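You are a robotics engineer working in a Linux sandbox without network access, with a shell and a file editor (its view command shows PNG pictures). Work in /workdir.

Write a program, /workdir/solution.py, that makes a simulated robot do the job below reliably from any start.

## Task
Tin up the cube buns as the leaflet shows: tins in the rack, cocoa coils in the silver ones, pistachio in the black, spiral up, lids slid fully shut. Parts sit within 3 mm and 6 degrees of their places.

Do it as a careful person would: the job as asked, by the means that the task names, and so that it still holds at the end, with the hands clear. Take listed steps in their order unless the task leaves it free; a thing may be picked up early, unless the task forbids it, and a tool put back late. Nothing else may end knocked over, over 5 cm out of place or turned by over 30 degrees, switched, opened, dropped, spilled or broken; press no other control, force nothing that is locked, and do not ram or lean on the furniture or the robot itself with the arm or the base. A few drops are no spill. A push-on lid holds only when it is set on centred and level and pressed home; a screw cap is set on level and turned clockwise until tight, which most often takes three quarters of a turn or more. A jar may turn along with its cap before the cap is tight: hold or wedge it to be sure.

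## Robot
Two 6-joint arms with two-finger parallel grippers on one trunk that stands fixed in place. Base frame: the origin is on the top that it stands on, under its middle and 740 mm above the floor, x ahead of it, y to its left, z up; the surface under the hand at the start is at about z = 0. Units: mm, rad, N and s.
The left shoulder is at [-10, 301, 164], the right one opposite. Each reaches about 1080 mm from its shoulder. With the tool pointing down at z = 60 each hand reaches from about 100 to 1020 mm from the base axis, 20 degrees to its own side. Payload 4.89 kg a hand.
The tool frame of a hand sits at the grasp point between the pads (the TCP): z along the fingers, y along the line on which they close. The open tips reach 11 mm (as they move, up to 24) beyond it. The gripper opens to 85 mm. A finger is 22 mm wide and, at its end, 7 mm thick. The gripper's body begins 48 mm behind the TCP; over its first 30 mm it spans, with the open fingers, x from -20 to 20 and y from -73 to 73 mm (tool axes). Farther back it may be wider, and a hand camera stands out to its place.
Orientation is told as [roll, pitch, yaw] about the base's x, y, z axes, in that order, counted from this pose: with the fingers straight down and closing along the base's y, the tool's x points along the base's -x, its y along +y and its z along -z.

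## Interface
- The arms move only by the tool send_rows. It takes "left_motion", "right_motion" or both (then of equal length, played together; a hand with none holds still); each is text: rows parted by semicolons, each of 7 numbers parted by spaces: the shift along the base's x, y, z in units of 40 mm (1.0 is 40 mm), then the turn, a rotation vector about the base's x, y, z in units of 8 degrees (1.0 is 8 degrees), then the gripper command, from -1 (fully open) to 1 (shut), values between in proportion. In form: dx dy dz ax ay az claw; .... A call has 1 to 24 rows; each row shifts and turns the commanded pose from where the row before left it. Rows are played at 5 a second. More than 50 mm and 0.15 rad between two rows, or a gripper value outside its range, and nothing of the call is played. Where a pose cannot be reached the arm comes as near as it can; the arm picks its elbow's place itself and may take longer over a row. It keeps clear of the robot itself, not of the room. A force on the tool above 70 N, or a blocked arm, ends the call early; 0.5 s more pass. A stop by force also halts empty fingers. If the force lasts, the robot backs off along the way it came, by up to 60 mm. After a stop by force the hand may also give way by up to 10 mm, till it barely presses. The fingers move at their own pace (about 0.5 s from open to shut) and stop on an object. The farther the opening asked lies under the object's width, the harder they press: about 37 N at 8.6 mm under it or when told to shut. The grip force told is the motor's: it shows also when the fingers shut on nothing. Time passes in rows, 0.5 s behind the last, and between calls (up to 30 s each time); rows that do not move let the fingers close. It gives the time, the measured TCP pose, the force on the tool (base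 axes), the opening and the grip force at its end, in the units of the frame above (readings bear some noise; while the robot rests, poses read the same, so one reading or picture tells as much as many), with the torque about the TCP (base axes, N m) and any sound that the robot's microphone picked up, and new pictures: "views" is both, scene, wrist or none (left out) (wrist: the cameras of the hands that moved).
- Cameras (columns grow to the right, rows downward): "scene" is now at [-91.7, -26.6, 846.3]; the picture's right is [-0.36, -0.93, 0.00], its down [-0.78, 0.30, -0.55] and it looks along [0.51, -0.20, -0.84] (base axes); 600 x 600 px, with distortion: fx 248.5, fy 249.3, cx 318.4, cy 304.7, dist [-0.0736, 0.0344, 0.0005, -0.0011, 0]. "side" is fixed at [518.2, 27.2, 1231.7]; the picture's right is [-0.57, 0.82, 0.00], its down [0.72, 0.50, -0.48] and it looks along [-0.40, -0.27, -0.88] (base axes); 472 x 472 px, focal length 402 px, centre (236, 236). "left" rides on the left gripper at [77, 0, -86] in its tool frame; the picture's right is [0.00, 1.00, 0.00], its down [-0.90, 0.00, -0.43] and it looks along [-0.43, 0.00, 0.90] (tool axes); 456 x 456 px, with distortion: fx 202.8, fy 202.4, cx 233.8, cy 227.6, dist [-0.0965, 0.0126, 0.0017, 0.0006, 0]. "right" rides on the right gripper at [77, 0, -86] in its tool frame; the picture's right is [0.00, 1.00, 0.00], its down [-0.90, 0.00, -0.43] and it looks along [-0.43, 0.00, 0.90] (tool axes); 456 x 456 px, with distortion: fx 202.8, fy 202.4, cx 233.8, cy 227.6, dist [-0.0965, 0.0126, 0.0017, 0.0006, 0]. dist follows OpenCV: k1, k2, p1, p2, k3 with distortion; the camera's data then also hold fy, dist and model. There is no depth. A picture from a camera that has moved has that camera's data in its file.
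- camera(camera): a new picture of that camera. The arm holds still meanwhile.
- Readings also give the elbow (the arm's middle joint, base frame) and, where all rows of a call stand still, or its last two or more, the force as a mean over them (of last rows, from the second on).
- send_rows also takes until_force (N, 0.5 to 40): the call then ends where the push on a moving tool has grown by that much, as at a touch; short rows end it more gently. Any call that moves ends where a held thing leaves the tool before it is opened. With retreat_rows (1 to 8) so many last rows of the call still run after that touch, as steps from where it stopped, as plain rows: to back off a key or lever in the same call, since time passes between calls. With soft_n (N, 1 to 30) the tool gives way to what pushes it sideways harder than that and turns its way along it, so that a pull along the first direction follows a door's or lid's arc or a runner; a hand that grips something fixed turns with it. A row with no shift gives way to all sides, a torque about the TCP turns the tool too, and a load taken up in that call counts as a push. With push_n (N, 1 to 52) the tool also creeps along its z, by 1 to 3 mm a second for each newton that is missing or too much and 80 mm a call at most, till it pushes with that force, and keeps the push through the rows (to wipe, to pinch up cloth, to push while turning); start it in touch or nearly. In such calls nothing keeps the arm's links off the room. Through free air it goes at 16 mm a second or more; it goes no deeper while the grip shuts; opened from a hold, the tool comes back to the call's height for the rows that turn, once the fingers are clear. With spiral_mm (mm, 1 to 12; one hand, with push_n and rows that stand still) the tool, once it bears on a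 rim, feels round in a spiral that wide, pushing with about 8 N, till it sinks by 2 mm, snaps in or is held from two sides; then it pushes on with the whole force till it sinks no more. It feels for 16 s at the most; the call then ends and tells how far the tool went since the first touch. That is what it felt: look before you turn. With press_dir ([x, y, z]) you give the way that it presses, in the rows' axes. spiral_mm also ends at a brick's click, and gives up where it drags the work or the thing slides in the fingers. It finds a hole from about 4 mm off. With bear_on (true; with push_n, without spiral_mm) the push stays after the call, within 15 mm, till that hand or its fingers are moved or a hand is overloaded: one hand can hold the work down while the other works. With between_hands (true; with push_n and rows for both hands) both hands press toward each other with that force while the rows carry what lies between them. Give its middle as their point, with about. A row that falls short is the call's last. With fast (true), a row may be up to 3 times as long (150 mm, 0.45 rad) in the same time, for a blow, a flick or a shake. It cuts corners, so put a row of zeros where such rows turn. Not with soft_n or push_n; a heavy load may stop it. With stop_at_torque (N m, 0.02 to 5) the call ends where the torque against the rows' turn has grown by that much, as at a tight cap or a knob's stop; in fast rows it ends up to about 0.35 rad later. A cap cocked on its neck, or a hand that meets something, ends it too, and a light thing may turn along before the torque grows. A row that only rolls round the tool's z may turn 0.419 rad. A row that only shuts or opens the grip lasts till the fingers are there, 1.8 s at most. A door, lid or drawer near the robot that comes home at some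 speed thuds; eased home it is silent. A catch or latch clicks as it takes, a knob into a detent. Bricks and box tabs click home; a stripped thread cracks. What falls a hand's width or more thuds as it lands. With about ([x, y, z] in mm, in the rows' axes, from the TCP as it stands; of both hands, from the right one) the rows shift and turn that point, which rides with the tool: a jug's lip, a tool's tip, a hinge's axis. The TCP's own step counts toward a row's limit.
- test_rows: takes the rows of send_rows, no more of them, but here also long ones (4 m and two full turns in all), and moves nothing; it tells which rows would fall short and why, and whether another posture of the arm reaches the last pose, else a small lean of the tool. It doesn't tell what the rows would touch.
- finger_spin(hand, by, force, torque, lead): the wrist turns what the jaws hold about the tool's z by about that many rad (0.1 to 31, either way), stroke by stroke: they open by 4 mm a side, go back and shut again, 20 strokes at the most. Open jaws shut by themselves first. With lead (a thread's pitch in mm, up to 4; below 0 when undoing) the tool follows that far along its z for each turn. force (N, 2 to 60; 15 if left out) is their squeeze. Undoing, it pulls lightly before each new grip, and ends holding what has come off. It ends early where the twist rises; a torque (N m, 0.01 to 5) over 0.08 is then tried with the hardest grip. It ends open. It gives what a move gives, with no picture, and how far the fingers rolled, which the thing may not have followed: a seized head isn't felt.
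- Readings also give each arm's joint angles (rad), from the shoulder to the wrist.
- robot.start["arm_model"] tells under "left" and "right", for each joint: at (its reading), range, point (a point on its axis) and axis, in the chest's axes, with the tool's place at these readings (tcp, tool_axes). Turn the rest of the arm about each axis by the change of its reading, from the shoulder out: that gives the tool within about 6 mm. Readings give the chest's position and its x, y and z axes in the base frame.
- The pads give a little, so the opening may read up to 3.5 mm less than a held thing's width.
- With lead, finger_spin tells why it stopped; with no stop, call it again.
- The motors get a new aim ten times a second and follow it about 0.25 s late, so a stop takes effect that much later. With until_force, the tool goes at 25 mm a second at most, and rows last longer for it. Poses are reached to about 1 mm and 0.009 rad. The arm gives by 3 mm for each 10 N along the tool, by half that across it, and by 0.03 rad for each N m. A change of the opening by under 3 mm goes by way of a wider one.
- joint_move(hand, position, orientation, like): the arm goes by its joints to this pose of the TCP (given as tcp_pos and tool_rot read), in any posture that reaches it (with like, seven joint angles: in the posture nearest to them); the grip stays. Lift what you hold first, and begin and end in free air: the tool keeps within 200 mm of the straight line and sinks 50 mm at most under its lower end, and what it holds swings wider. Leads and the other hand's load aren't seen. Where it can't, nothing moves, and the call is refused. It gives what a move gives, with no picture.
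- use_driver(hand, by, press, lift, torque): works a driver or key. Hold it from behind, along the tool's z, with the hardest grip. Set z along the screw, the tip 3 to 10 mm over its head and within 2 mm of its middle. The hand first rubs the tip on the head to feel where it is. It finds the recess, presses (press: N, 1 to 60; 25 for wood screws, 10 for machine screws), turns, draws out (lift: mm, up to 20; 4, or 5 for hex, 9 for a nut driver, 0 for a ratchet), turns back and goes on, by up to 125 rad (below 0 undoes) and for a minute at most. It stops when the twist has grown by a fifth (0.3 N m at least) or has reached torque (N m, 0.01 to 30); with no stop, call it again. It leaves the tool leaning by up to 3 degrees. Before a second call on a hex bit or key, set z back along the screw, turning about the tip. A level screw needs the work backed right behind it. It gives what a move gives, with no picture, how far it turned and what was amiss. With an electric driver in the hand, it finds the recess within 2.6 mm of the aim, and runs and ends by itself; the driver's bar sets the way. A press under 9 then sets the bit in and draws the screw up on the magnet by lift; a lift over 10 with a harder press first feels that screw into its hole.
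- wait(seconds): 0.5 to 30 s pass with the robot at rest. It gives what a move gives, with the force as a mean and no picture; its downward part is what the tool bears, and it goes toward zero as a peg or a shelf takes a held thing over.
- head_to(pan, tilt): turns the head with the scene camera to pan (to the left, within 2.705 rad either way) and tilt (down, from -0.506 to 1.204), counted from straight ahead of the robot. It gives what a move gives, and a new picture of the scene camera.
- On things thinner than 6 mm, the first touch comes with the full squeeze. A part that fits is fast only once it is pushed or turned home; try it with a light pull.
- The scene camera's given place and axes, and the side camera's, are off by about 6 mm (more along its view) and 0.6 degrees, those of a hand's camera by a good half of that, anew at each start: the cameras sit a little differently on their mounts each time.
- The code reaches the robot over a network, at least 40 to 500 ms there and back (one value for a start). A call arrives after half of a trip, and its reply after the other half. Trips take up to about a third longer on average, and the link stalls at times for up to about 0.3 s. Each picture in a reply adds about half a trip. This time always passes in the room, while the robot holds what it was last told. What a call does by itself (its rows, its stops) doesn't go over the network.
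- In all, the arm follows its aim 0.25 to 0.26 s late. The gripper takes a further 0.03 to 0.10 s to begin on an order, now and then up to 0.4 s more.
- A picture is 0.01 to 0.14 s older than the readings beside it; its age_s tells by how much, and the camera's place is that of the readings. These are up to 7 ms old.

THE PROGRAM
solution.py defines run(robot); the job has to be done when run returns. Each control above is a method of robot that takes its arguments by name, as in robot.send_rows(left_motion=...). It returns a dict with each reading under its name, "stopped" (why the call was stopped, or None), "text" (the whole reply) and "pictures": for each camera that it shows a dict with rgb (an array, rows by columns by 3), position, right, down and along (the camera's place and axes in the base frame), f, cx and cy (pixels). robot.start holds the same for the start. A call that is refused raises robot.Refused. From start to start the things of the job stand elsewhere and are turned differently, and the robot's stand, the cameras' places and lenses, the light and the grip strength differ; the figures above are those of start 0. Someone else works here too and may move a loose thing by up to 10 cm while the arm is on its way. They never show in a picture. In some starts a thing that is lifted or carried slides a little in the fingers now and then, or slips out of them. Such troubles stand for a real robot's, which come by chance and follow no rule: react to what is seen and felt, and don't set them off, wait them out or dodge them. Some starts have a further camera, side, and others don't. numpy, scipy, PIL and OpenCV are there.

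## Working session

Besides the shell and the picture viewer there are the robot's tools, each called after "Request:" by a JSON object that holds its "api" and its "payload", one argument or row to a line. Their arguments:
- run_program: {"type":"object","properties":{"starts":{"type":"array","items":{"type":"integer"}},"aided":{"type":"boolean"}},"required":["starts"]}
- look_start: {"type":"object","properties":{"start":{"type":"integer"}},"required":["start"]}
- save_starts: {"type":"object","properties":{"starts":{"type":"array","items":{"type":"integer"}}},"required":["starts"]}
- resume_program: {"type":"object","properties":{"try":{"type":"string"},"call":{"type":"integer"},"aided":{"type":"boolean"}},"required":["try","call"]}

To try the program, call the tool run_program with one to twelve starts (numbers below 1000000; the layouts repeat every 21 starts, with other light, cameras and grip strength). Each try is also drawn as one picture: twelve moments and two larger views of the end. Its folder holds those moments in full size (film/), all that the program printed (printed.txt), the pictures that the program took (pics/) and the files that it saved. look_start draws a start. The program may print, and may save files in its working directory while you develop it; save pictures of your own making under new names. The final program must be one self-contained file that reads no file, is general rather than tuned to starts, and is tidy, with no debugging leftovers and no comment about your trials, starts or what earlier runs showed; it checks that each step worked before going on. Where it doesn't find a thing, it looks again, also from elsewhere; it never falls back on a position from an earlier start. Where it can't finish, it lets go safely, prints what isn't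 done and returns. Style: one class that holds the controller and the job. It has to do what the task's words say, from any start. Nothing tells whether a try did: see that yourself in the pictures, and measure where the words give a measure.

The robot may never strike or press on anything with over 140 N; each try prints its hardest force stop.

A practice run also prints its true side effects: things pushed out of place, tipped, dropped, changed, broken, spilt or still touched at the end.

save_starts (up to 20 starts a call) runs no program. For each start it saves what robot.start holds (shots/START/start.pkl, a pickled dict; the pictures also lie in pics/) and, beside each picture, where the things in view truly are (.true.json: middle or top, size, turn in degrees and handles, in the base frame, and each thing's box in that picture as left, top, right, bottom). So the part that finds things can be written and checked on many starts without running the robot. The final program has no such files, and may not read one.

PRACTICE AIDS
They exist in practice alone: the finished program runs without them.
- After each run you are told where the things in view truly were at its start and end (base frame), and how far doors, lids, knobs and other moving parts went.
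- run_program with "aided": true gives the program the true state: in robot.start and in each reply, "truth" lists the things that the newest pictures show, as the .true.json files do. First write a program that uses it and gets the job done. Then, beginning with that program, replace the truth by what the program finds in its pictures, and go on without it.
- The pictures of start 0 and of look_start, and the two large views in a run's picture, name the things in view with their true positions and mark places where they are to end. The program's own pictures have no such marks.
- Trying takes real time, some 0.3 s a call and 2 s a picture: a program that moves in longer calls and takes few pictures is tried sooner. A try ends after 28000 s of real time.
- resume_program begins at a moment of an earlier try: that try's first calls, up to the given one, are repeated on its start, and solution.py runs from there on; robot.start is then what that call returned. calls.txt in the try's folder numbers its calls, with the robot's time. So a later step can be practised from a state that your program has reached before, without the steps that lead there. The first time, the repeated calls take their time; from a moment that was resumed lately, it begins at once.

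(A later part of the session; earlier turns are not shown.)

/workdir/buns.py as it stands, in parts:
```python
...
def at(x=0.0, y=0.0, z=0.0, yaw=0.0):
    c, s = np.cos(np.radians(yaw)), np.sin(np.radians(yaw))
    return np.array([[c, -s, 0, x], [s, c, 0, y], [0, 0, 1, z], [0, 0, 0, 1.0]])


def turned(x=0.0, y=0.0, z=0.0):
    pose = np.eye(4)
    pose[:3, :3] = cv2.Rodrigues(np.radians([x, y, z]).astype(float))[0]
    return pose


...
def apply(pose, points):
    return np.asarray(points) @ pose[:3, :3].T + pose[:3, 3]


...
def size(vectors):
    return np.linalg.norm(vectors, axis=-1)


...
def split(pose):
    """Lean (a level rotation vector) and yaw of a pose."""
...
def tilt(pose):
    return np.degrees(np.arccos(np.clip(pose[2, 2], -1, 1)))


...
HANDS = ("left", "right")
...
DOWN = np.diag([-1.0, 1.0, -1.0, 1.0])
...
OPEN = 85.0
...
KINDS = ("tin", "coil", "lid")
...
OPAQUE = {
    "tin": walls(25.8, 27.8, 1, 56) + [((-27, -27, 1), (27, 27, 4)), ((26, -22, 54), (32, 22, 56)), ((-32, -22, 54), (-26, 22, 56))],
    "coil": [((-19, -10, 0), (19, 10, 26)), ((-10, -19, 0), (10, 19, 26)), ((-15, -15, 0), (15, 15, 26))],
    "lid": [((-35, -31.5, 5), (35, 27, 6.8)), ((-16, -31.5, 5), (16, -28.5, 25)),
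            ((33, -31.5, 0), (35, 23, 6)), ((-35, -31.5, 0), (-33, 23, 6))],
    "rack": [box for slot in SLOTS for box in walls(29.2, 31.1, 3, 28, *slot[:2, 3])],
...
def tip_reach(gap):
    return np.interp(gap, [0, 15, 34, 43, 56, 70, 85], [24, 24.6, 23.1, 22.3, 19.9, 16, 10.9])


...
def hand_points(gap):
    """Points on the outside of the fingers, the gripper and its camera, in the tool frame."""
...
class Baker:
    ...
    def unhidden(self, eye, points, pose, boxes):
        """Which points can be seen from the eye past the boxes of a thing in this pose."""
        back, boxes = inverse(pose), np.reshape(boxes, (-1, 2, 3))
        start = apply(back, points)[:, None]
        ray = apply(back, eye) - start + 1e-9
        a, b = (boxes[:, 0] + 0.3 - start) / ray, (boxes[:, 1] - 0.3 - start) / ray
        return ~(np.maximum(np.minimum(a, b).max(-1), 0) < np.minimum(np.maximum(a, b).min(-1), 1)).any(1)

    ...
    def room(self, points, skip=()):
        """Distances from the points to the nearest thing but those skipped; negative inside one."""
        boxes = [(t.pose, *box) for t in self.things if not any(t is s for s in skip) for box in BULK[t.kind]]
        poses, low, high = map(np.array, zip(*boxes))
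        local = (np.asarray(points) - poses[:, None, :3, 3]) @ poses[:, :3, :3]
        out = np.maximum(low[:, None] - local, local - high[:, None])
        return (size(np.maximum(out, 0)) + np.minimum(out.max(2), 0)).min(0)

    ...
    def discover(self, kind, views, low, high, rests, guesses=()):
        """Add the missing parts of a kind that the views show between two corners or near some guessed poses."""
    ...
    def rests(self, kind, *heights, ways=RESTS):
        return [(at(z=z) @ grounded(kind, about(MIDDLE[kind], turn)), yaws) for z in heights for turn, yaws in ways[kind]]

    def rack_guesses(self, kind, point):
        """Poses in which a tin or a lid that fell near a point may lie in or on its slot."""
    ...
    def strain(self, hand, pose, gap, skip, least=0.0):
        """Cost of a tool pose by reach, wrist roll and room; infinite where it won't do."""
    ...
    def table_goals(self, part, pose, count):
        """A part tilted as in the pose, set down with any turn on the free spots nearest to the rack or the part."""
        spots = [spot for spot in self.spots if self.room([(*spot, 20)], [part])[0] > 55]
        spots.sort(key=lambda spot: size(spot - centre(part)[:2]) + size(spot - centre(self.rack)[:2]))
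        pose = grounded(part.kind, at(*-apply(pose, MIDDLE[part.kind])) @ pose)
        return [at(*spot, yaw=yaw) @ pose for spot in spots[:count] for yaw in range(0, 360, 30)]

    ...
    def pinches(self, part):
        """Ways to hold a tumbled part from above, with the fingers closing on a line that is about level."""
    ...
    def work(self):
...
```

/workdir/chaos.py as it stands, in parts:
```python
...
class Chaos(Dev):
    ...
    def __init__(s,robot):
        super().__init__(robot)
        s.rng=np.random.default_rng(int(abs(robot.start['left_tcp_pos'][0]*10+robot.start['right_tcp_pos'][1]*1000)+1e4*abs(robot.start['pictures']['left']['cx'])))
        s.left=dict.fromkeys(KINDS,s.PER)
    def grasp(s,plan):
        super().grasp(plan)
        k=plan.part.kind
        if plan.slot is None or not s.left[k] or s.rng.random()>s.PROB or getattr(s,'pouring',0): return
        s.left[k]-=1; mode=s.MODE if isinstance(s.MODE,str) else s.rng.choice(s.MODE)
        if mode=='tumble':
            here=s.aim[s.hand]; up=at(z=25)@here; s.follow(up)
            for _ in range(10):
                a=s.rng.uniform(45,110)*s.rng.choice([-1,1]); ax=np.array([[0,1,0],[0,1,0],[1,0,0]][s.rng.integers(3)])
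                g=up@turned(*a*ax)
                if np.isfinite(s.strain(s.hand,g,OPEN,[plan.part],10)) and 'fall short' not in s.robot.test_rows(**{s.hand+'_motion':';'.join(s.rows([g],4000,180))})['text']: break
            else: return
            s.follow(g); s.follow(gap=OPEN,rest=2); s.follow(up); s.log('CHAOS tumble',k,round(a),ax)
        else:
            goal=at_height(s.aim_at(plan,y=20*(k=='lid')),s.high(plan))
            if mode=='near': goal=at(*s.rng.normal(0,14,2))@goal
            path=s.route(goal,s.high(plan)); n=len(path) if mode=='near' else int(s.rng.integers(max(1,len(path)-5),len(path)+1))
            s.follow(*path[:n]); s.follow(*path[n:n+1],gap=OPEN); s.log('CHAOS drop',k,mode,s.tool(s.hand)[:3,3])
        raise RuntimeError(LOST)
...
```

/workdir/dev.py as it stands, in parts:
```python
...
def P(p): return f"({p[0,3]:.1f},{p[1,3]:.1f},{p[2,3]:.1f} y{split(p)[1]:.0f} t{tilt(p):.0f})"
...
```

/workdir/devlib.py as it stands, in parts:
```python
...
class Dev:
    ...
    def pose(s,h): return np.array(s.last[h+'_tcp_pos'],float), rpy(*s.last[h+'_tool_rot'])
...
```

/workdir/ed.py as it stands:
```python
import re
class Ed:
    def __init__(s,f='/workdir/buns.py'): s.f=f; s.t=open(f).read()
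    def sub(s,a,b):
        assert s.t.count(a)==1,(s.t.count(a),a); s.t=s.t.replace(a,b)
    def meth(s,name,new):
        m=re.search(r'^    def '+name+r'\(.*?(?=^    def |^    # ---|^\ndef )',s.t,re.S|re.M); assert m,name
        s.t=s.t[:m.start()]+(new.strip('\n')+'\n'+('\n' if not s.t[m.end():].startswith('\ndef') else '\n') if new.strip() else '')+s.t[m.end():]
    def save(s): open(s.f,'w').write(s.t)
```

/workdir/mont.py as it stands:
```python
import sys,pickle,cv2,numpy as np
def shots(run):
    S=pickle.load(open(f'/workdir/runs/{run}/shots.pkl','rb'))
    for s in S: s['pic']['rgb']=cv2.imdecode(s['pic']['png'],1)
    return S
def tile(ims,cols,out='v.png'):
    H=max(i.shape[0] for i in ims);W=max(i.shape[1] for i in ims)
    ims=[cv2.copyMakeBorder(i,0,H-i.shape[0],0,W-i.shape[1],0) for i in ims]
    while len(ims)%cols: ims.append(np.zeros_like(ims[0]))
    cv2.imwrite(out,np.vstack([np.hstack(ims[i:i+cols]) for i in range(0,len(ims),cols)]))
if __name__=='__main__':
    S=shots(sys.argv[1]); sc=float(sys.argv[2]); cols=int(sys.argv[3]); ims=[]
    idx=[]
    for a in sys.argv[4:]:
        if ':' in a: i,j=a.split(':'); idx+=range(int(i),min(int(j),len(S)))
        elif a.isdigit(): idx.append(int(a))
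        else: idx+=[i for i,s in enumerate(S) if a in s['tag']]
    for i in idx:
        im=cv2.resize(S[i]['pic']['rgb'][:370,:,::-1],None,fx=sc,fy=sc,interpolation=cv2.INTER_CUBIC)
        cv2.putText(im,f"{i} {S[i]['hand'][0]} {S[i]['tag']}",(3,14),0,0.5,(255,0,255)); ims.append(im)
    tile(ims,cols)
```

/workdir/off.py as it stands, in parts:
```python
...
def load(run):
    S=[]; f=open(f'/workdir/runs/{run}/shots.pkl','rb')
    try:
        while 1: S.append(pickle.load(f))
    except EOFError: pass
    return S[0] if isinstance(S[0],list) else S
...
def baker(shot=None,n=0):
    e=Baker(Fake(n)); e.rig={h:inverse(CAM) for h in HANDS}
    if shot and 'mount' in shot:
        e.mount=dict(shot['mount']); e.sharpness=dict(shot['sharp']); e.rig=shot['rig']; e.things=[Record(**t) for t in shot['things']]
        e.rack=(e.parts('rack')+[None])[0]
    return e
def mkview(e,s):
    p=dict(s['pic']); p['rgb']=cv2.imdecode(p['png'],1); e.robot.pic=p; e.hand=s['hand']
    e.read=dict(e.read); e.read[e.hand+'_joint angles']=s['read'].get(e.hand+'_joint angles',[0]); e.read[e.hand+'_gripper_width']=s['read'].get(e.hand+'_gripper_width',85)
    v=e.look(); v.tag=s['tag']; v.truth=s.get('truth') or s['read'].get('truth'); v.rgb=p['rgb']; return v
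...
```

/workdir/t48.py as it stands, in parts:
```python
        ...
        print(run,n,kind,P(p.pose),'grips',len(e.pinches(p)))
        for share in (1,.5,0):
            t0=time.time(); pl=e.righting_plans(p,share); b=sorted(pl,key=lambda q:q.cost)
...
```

```bash
cd /workdir; cat > t49.py <<'E'
from off import *
D=pickle.load(open('seeks.pkl','rb'))
for run,n,kind,pt,g in D:
    if (run,n)!=('027_start85',100): continue
    e=baker(g[-1]); V=[mkview(e,s) for s in g]
    old=list(e.things); e.discover(kind,V,pt[:2]-220,pt[:2]+220,e.rests(kind,2),e.rack_guesses(kind,pt))
    p=e.things[-1]; print(P(p.pose),p.pose[:3,:3])
    for t in e.things: print(t.kind,P(t.pose),t.slot)
    for gr in e.pinches(p):
        pick=p.pose@gr.pose
        if gr.width==32: print(gr.width,pick[:3,3],pick[:3,2],pick[:3,0],[round(e.strain(h,pick,gr.wide,[p]),0) for h in HANDS],e.room(apply(pick,hand_points(gr.wide)),[p]).min())
E
python t49.py
```

```text
(225.6,-2.9,32.9 y-83 t89) [[ 0.12  0.02 -0.99]
 [-0.99  0.   -0.12]
 [ 0.    1.    0.02]]
wall (724.9,0.0,0.0 y0 t0) None
pole (0.0,0.0,0.0 y0 t0) None
base (60.0,420.0,0.0 y0 t0) None
base (60.0,-420.0,0.0 y0 t0) None
leaflet (529.9,867.9,0.0 y-90 t63) None
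leaflet (517.4,52.5,0.0 y-94 t63) None
rack (252.7,51.8,0.0 y-89 t0) None
leaflet (529.9,-1017.9,0.0 y-90 t63) None
lid (271.2,-328.5,0.0 y-64 t0) None
tin (260.6,185.3,3.0 y-89 t0) 0
tin (262.7,8.7,3.0 y-90 t0) 2
tin (260.4,97.2,3.0 y-90 t0) 1
tin (263.6,-81.1,3.0 y-90 t0) 3
coil (261.2,185.1,7.0 y-89 t0) 0
coil (261.2,97.2,7.0 y-90 t0) 1
coil (263.1,-80.8,7.0 y-90 t0) 3
coil (263.1,9.2,7.0 y-90 t0) 2
lid (260.8,185.8,54.0 y-89 t0) 0
lid (263.7,-81.4,54.0 y-90 t0) 3
lid (225.6,-2.9,32.9 y-83 t89) None
32 [189.41  -7.22  14.02] [ 0.91  0.11 -0.4 ] [-0.4  -0.05 -0.91] [inf, inf] -12.143769500829094
32 [190.39  -7.1   15.9 ] [ 0.85  0.1  -0.52] [-0.52 -0.06 -0.85] [inf, inf] -9.45183679145859
32 [191.6   -6.96  17.64] [ 0.77  0.09 -0.63] [-0.62 -0.07 -0.78] [inf, inf] -10.575534977806512
32 [193.03  -6.79  19.21] [ 0.69  0.08 -0.72] [-0.72 -0.09 -0.69] [inf, inf] -8.598772420257632
32 [194.65  -6.6   20.57] [ 0.59  0.07 -0.81] [-0.8  -0.1  -0.59] [inf, inf] -0.57824551440779
32 [196.43  -6.38  21.71] [ 0.48  0.06 -0.88] [-0.87 -0.1  -0.48] [inf, inf] 0.28428107438512384
32 [198.35  -6.15  22.61] [ 0.36  0.04 -0.93] [-0.93 -0.11 -0.36] [inf, inf] -1.760530886620998
32 [200.36  -5.91  23.24] [ 0.23  0.03 -0.97] [-0.96 -0.11 -0.24] [inf, inf] -0.16317236981908678
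32 [202.44  -5.67  23.61] [ 0.11  0.01 -0.99] [-0.99 -0.12 -0.11] [inf, inf] -0.27002821824781265
32 [204.55  -5.42  23.7 ] [-0.02 -0.   -1.  ] [-0.99 -0.12  0.02] [inf, inf] -0.5764109511837567
32 [204.55  -5.42  23.7 ] [-0.02 -0.   -1.  ] [ 0.99  0.12 -0.02] [inf, inf] -0.5764109511837532
32 [202.44  -5.67  23.61] [ 0.11  0.01 -0.99] [0.99 0.12 0.11] [inf, inf] -0.27002821824781265
32 [200.36  -5.91  23.24] [ 0.23  0.03 -0.97] [0.96 0.11 0.24] [inf, inf] -0.16317236981909033
32 [198.35  -6.15  22.61] [ 0.36  0.04 -0.93] [0.93 0.11 0.36] [inf, inf] 0.022657259887214565
32 [196.43  -6.38  21.71] [ 0.48  0.06 -0.88] [0.87 0.1  0.48] [inf, inf] 0.2842810743851203
32 [194.65  -6.6   20.57] [ 0.59  0.07 -0.81] [0.8  0.1  0.59] [inf, inf] 0.6172226176727449
32 [193.03  -6.79  19.21] [ 0.69  0.08 -0.72] [0.72 0.09 0.69] [inf, inf] 1.0157851676355936
32 [191.6   -6.96  17.64] [ 0.77  0.09 -0.63] [0.62 0.07 0.78] [inf, inf] -7.901326486241743
32 [190.39  -7.1   15.9 ] [ 0.85  0.1  -0.52] [0.52 0.06 0.85] [inf, inf] -9.451836791458533
32 [189.41  -7.22  14.02] [ 0.91  0.11 -0.4 ] [0.4  0.05 0.91] [inf, inf] -12.143769500829087
```

```bash
cd /workdir; cat > e10.py <<'E'
from ed import Ed
import re
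e=Ed()
a=e.t.index('# The ways to pinch a part'); b=e.t.index('\n# Fitting: the spread')
e.t=e.t[:a]+'''# The ways to pinch a part that has tumbled: a frame on whose y the fingers close, the width there and a cost.
PINCHES = {
    "tin": [(at(z=28), 56, 0), (at(z=28, yaw=90), 60, 30)],
    "coil": [(at(z=13.5, yaw=yaw), 42, 0) for yaw in range(0, 180, 15)],
    "lid": [(at(0, -4, 4, 90), 70, 0), (at(0, -20, 4, 90), 70, 40), (at(0, 12, 4, 90), 70, 40), (at(0, -4, 4), 63, 120),
            (at(0, -30, 20), 3, 30), (at(0, 24, 7) @ turned(x=90), 4, 30)],
}
'''+e.t[b:]
e.meth('pinches','''
    def pinches(self, part):
        """Ways to hold a tumbled part from above, with the fingers closing on a line that is about level."""
        grips = []
        for (frame, width, cost), side, lean in product(PINCHES[part.kind], (0, 180), np.arange(0, 360, 7.5)):
            pose = frame @ at(yaw=side) @ DOWN @ turned(y=lean)
            pick = part.pose @ pose
            tips = apply(pose, [(x, y * (width / 2 + 1), 7) for x, y in product((-11, 0, 11), (-1, 1))])
            if tilt(pick @ DOWN) < 70 and abs(pick[2, 1]) < (0.2 if part.kind == "coil" else 0.65) \\
                    and self.unhidden(-1e5 * pose[:3, 2], tips, at(), OPAQUE[part.kind]).all():
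                grips.append(Record(pose=pose @ at(z=7 - tip_reach(width)), wide=min(OPEN, width + (18 if width > 9 else 12)),
                                    width=width, play=6, cost=cost + 100 * abs(pick[2, 1])))
        return grips
''')
e.meth('righting_plans','''
    def righting_plans(self, part, share):
        """Ways to put a tumbled part down on a free spot, turned by a share of what sets it towards upright."""
        angle = share * (tilt(part.pose) - 15 if tilt(part.pose) < 120 else 105 if part.kind == "lid" else 90)
        plans = []
        for grip in self.pinches(part):
            pick = part.pose @ grip.pose
            for axis in np.outer((1, -1), pick[:3, 1] * (1, 1, 0)) if tilt(part.pose) > 150 else [-split(part.pose)[0]]:
                turn = turned(*angle * axis / size(axis))
                lean = max(tilt(pick @ DOWN), tilt(turn @ pick @ DOWN))
                if lean < 48 + angle / 4:
                    goals = self.table_goals(part, turn @ part.pose, 6)
                    plans += self.plans(part, [grip], [(goal, None, 0, lean + tilt(goal)) for goal in goals], {})
        return plans
''')
e.save()
E
python e10.py; python t48.py
```

```text
027_start140 103 lid (162.9,-54.9,30.5 y-107 t94) grips 146
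  share 1 29 1.0 s ['right w70 c240 lean 19/60 ->t15']
  share 0.5 3126 7.1 s ['right w70 c111 lean 12/28 ->t55', 'right w4 c134 lean 5/35 ->t55', 'left w70 c155 lean 11/50 ->t55', 'left w4 c160 lean 8/36 ->t55']
  share 0 5858 9.9 s ['right w70 c126 lean 3/3 ->t94', 'right w4 c143 lean 5/5 ->t94', 'left w70 c155 lean 11/11 ->t94', 'left w4 c172 lean 8/8 ->t94']
027_start141 124 lid (222.1,-23.0,30.7 y-89 t90) grips 152
  share 1 106 1.5 s ['right w70 c146 lean 22/53 ->t15', 'left w70 c178 lean 15/60 ->t15']
  share 0.5 3249 6.7 s ['right w70 c124 lean 22/15 ->t52', 'right w4 c160 lean 1/38 ->t52', 'left w70 c177 lean 15/23 ->t52', 'left w4 c185 lean 1/38 ->t52']
  share 0 4103 6.9 s ['right w4 c160 lean 1/1 ->t90', 'right w70 c162 lean 22/22 ->t90', 'left w4 c185 lean 1/1 ->t90', 'left w70 c193 lean 1/1 ->t90']
027_start142 100 lid (216.6,-3.3,27.0 y-95 t89) grips 152
  share 1 149 2.0 s ['right w70 c125 lean 14/60 ->t15', 'left w70 c150 lean 14/60 ->t15']
  share 0.5 4332 8.9 s ['right w70 c88 lean 14/23 ->t52', 'left w70 c113 lean 14/23 ->t52', 'right w4 c128 lean 1/38 ->t52', 'left w4 c153 lean 1/38 ->t52']
  share 0 6159 9.6 s ['right w70 c109 lean 7/7 ->t89', 'right w4 c128 lean 1/1 ->t89', 'left w70 c133 lean 7/7 ->t89', 'left w4 c153 lean 1/1 ->t89']
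027_start143 124 lid (168.5,-110.0,16.7 y-95 t159) grips 150
  share 1 174 1.9 s ['right w70 c212 lean 58/47 ->t96']
  share 0.5 3906 8.4 s ['left w70 c149 lean 24/28 ->t107', 'right w70 c172 lean 24/28 ->t107']
  share 0 8156 13.4 s ['left w70 c165 lean 2/2 ->t159', 'right w70 c189 lean 2/2 ->t159']
027_start85 100 lid (225.6,-2.9,32.9 y-83 t89) grips 152
  share 1 0 0.4 s []
  share 0.5 0 0.7 s []
  share 0 0 0.8 s []
027_start85 109 lid (223.8,-3.1,35.1 y-84 t90) grips 152
  share 1 0 0.4 s []
  share 0.5 1930 3.9 s ['left w4 c168 lean 0/37 ->t53', 'right w4 c193 lean 0/37 ->t53']
  share 0 2504 4.1 s ['left w4 c169 lean 0/0 ->t90', 'right w4 c194 lean 0/0 ->t90']
027_start95 30 tin (267.1,192.5,32.4 y-85 t46) grips 46
  share 1 438 0.7 s ['right w56 c144 lean 31/36 ->t15', 'left w56 c181 lean 46/15 ->t15']
  share 0.5 452 0.8 s ['right w56 c155 lean 34/36 ->t31', 'left w56 c196 lean 46/31 ->t31']
  share 0 429 0.8 s ['right w56 c169 lean 34/34 ->t46', 'left w56 c212 lean 46/46 ->t46']
```

```bash
cd /workdir; cat > e11.py <<'E'
from ed import Ed
e=Ed()
e.sub('''                grips.append(Record(pose=pose @ at(z=7 - tip_reach(width)), wide=min(OPEN, width + (18 if width > 9 else 12)),
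                                    width=width, play=6, cost=cost + 100 * abs(pick[2, 1])))
''','''                grips.append(Record(pose=pose @ at(z=7 - tip_reach(width)), wide=min(OPEN, 1.2 * width + 8), width=width, play=6,
                                    cost=cost + 100 * abs(pick[2, 1])))
''')
e.meth('righting_plans','''
    def righting_plans(self, part, turning):
        """Ways to put a tumbled part down on a free spot, as it is or turned towards upright; a lid falls flat from half way."""
        now, is_lid = tilt(part.pose), part.kind == "lid"
        angle = turning * (now - min(now / 2, 45 if is_lid else 15) if now < 120 else 105 if is_lid else 90)
        plans = []
        for grip in self.pinches(part):
            pick = part.pose @ grip.pose
            for axis in np.outer((1, -1), pick[:3, 1] * (1, 1, 0)) if now > 150 else [-split(part.pose)[0]]:
                turn = turned(*angle * axis / size(axis))
                lean = max(tilt(pick @ DOWN), tilt(turn @ pick @ DOWN))
                if lean < 48 + angle / 4:
                    goals = self.table_goals(part, turn @ part.pose, 6)
                    plans += self.plans(part, [grip], [(goal, None, 0, lean + tilt(goal)) for goal in goals], {})
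        return plans
''')
e.sub('''            for share in (1, 0.5, 0):''','''            for turning in (True, False):''')
e.sub('''self.righting_plans(part, share)''','''self.righting_plans(part, turning)''')
e.save()
E
python e11.py; sed -i 's/for share in (1,.5,0)/for share in (1,0)/' t48.py; python t48.py
python - <<'E'
import re
t=open('/workdir/chaos.py').read()
t=t.replace("s.left=dict.fromkeys(KINDS,s.PER)","s.left=dict(s.PER) if isinstance(s.PER,dict) else dict.fromkeys(KINDS,s.PER)")
t=t.replace("mode=s.MODE if isinstance(s.MODE,str) else s.rng.choice(s.MODE)","mode=s.rng.choice(s.MODE[k])")
open('/workdir/chaos.py','w').write(t)
E
cat > solution.py <<'E'
import sys; sys.path.insert(0,'/workdir')
from chaos import Chaos
def run(robot):
    Chaos.MODE=dict(tin=['tumble'],coil=['tumble'],lid=['near','near','path','tumble']); Chaos.PROB=0.6; Chaos.PER=dict(tin=1,coil=1,lid=2)
    Chaos(robot).work()
E
```

```text
027_start140 103 lid (162.9,-54.9,30.5 y-107 t94) grips 146
  share 1 2331 5.5 s ['right w70 c111 lean 12/38 ->t45', 'right w4 c133 lean 5/45 ->t45', 'left w70 c155 lean 11/60 ->t45', 'left w4 c159 lean 8/45 ->t45']
  share 0 5858 8.8 s ['right w70 c126 lean 3/3 ->t94', 'right w4 c142 lean 5/5 ->t94', 'left w70 c155 lean 11/11 ->t94', 'left w4 c171 lean 8/8 ->t94']
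027_start141 124 lid (222.1,-23.0,30.7 y-89 t90) grips 152
  share 1 2657 5.9 s ['right w70 c118 lean 22/23 ->t45', 'right w4 c152 lean 1/45 ->t45', 'left w70 c177 lean 22/23 ->t45', 'left w4 c177 lean 1/45 ->t45']
  share 0 4103 7.1 s ['right w4 c153 lean 1/1 ->t90', 'right w70 c162 lean 22/22 ->t90', 'left w4 c178 lean 1/1 ->t90', 'left w70 c193 lean 1/1 ->t90']
027_start142 100 lid (216.6,-3.3,27.0 y-95 t89) grips 152
  share 1 3254 7.9 s ['right w70 c88 lean 14/30 ->t45', 'left w70 c113 lean 22/23 ->t45', 'right w4 c127 lean 1/45 ->t45', 'left w4 c152 lean 1/45 ->t45']
  share 0 6159 10.2 s ['right w70 c109 lean 7/7 ->t89', 'right w4 c127 lean 1/1 ->t89', 'left w70 c133 lean 7/7 ->t89', 'left w4 c152 lean 1/1 ->t89']
027_start143 124 lid (168.5,-110.0,16.7 y-95 t159) grips 150
  share 1 174 1.7 s ['right w70 c212 lean 58/47 ->t96']
  share 0 8156 13.4 s ['left w70 c165 lean 2/2 ->t159', 'right w70 c189 lean 2/2 ->t159']
027_start85 100 lid (225.6,-2.9,32.9 y-83 t89) grips 152
  share 1 929 2.7 s ['right w4 c173 lean 8/46 ->t44', 'left w4 c197 lean 8/46 ->t44']
  share 0 1523 3.1 s ['right w4 c173 lean 1/1 ->t89', 'left w4 c198 lean 1/1 ->t89']
027_start85 109 lid (223.8,-3.1,35.1 y-84 t90) grips 152
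  share 1 1626 3.4 s ['left w4 c161 lean 8/45 ->t45', 'right w4 c186 lean 0/45 ->t45']
  share 0 2504 5.0 s ['left w4 c161 lean 0/0 ->t90', 'right w4 c187 lean 0/0 ->t90']
027_start95 30 tin (267.1,192.5,32.4 y-85 t46) grips 46
  share 1 225 0.5 s ['right w56 c144 lean 31/36 ->t15', 'left w56 c181 lean 46/15 ->t15']
  share 0 259 0.5 s ['right w56 c169 lean 34/34 ->t46', 'left w56 c212 lean 46/46 ->t46']
```

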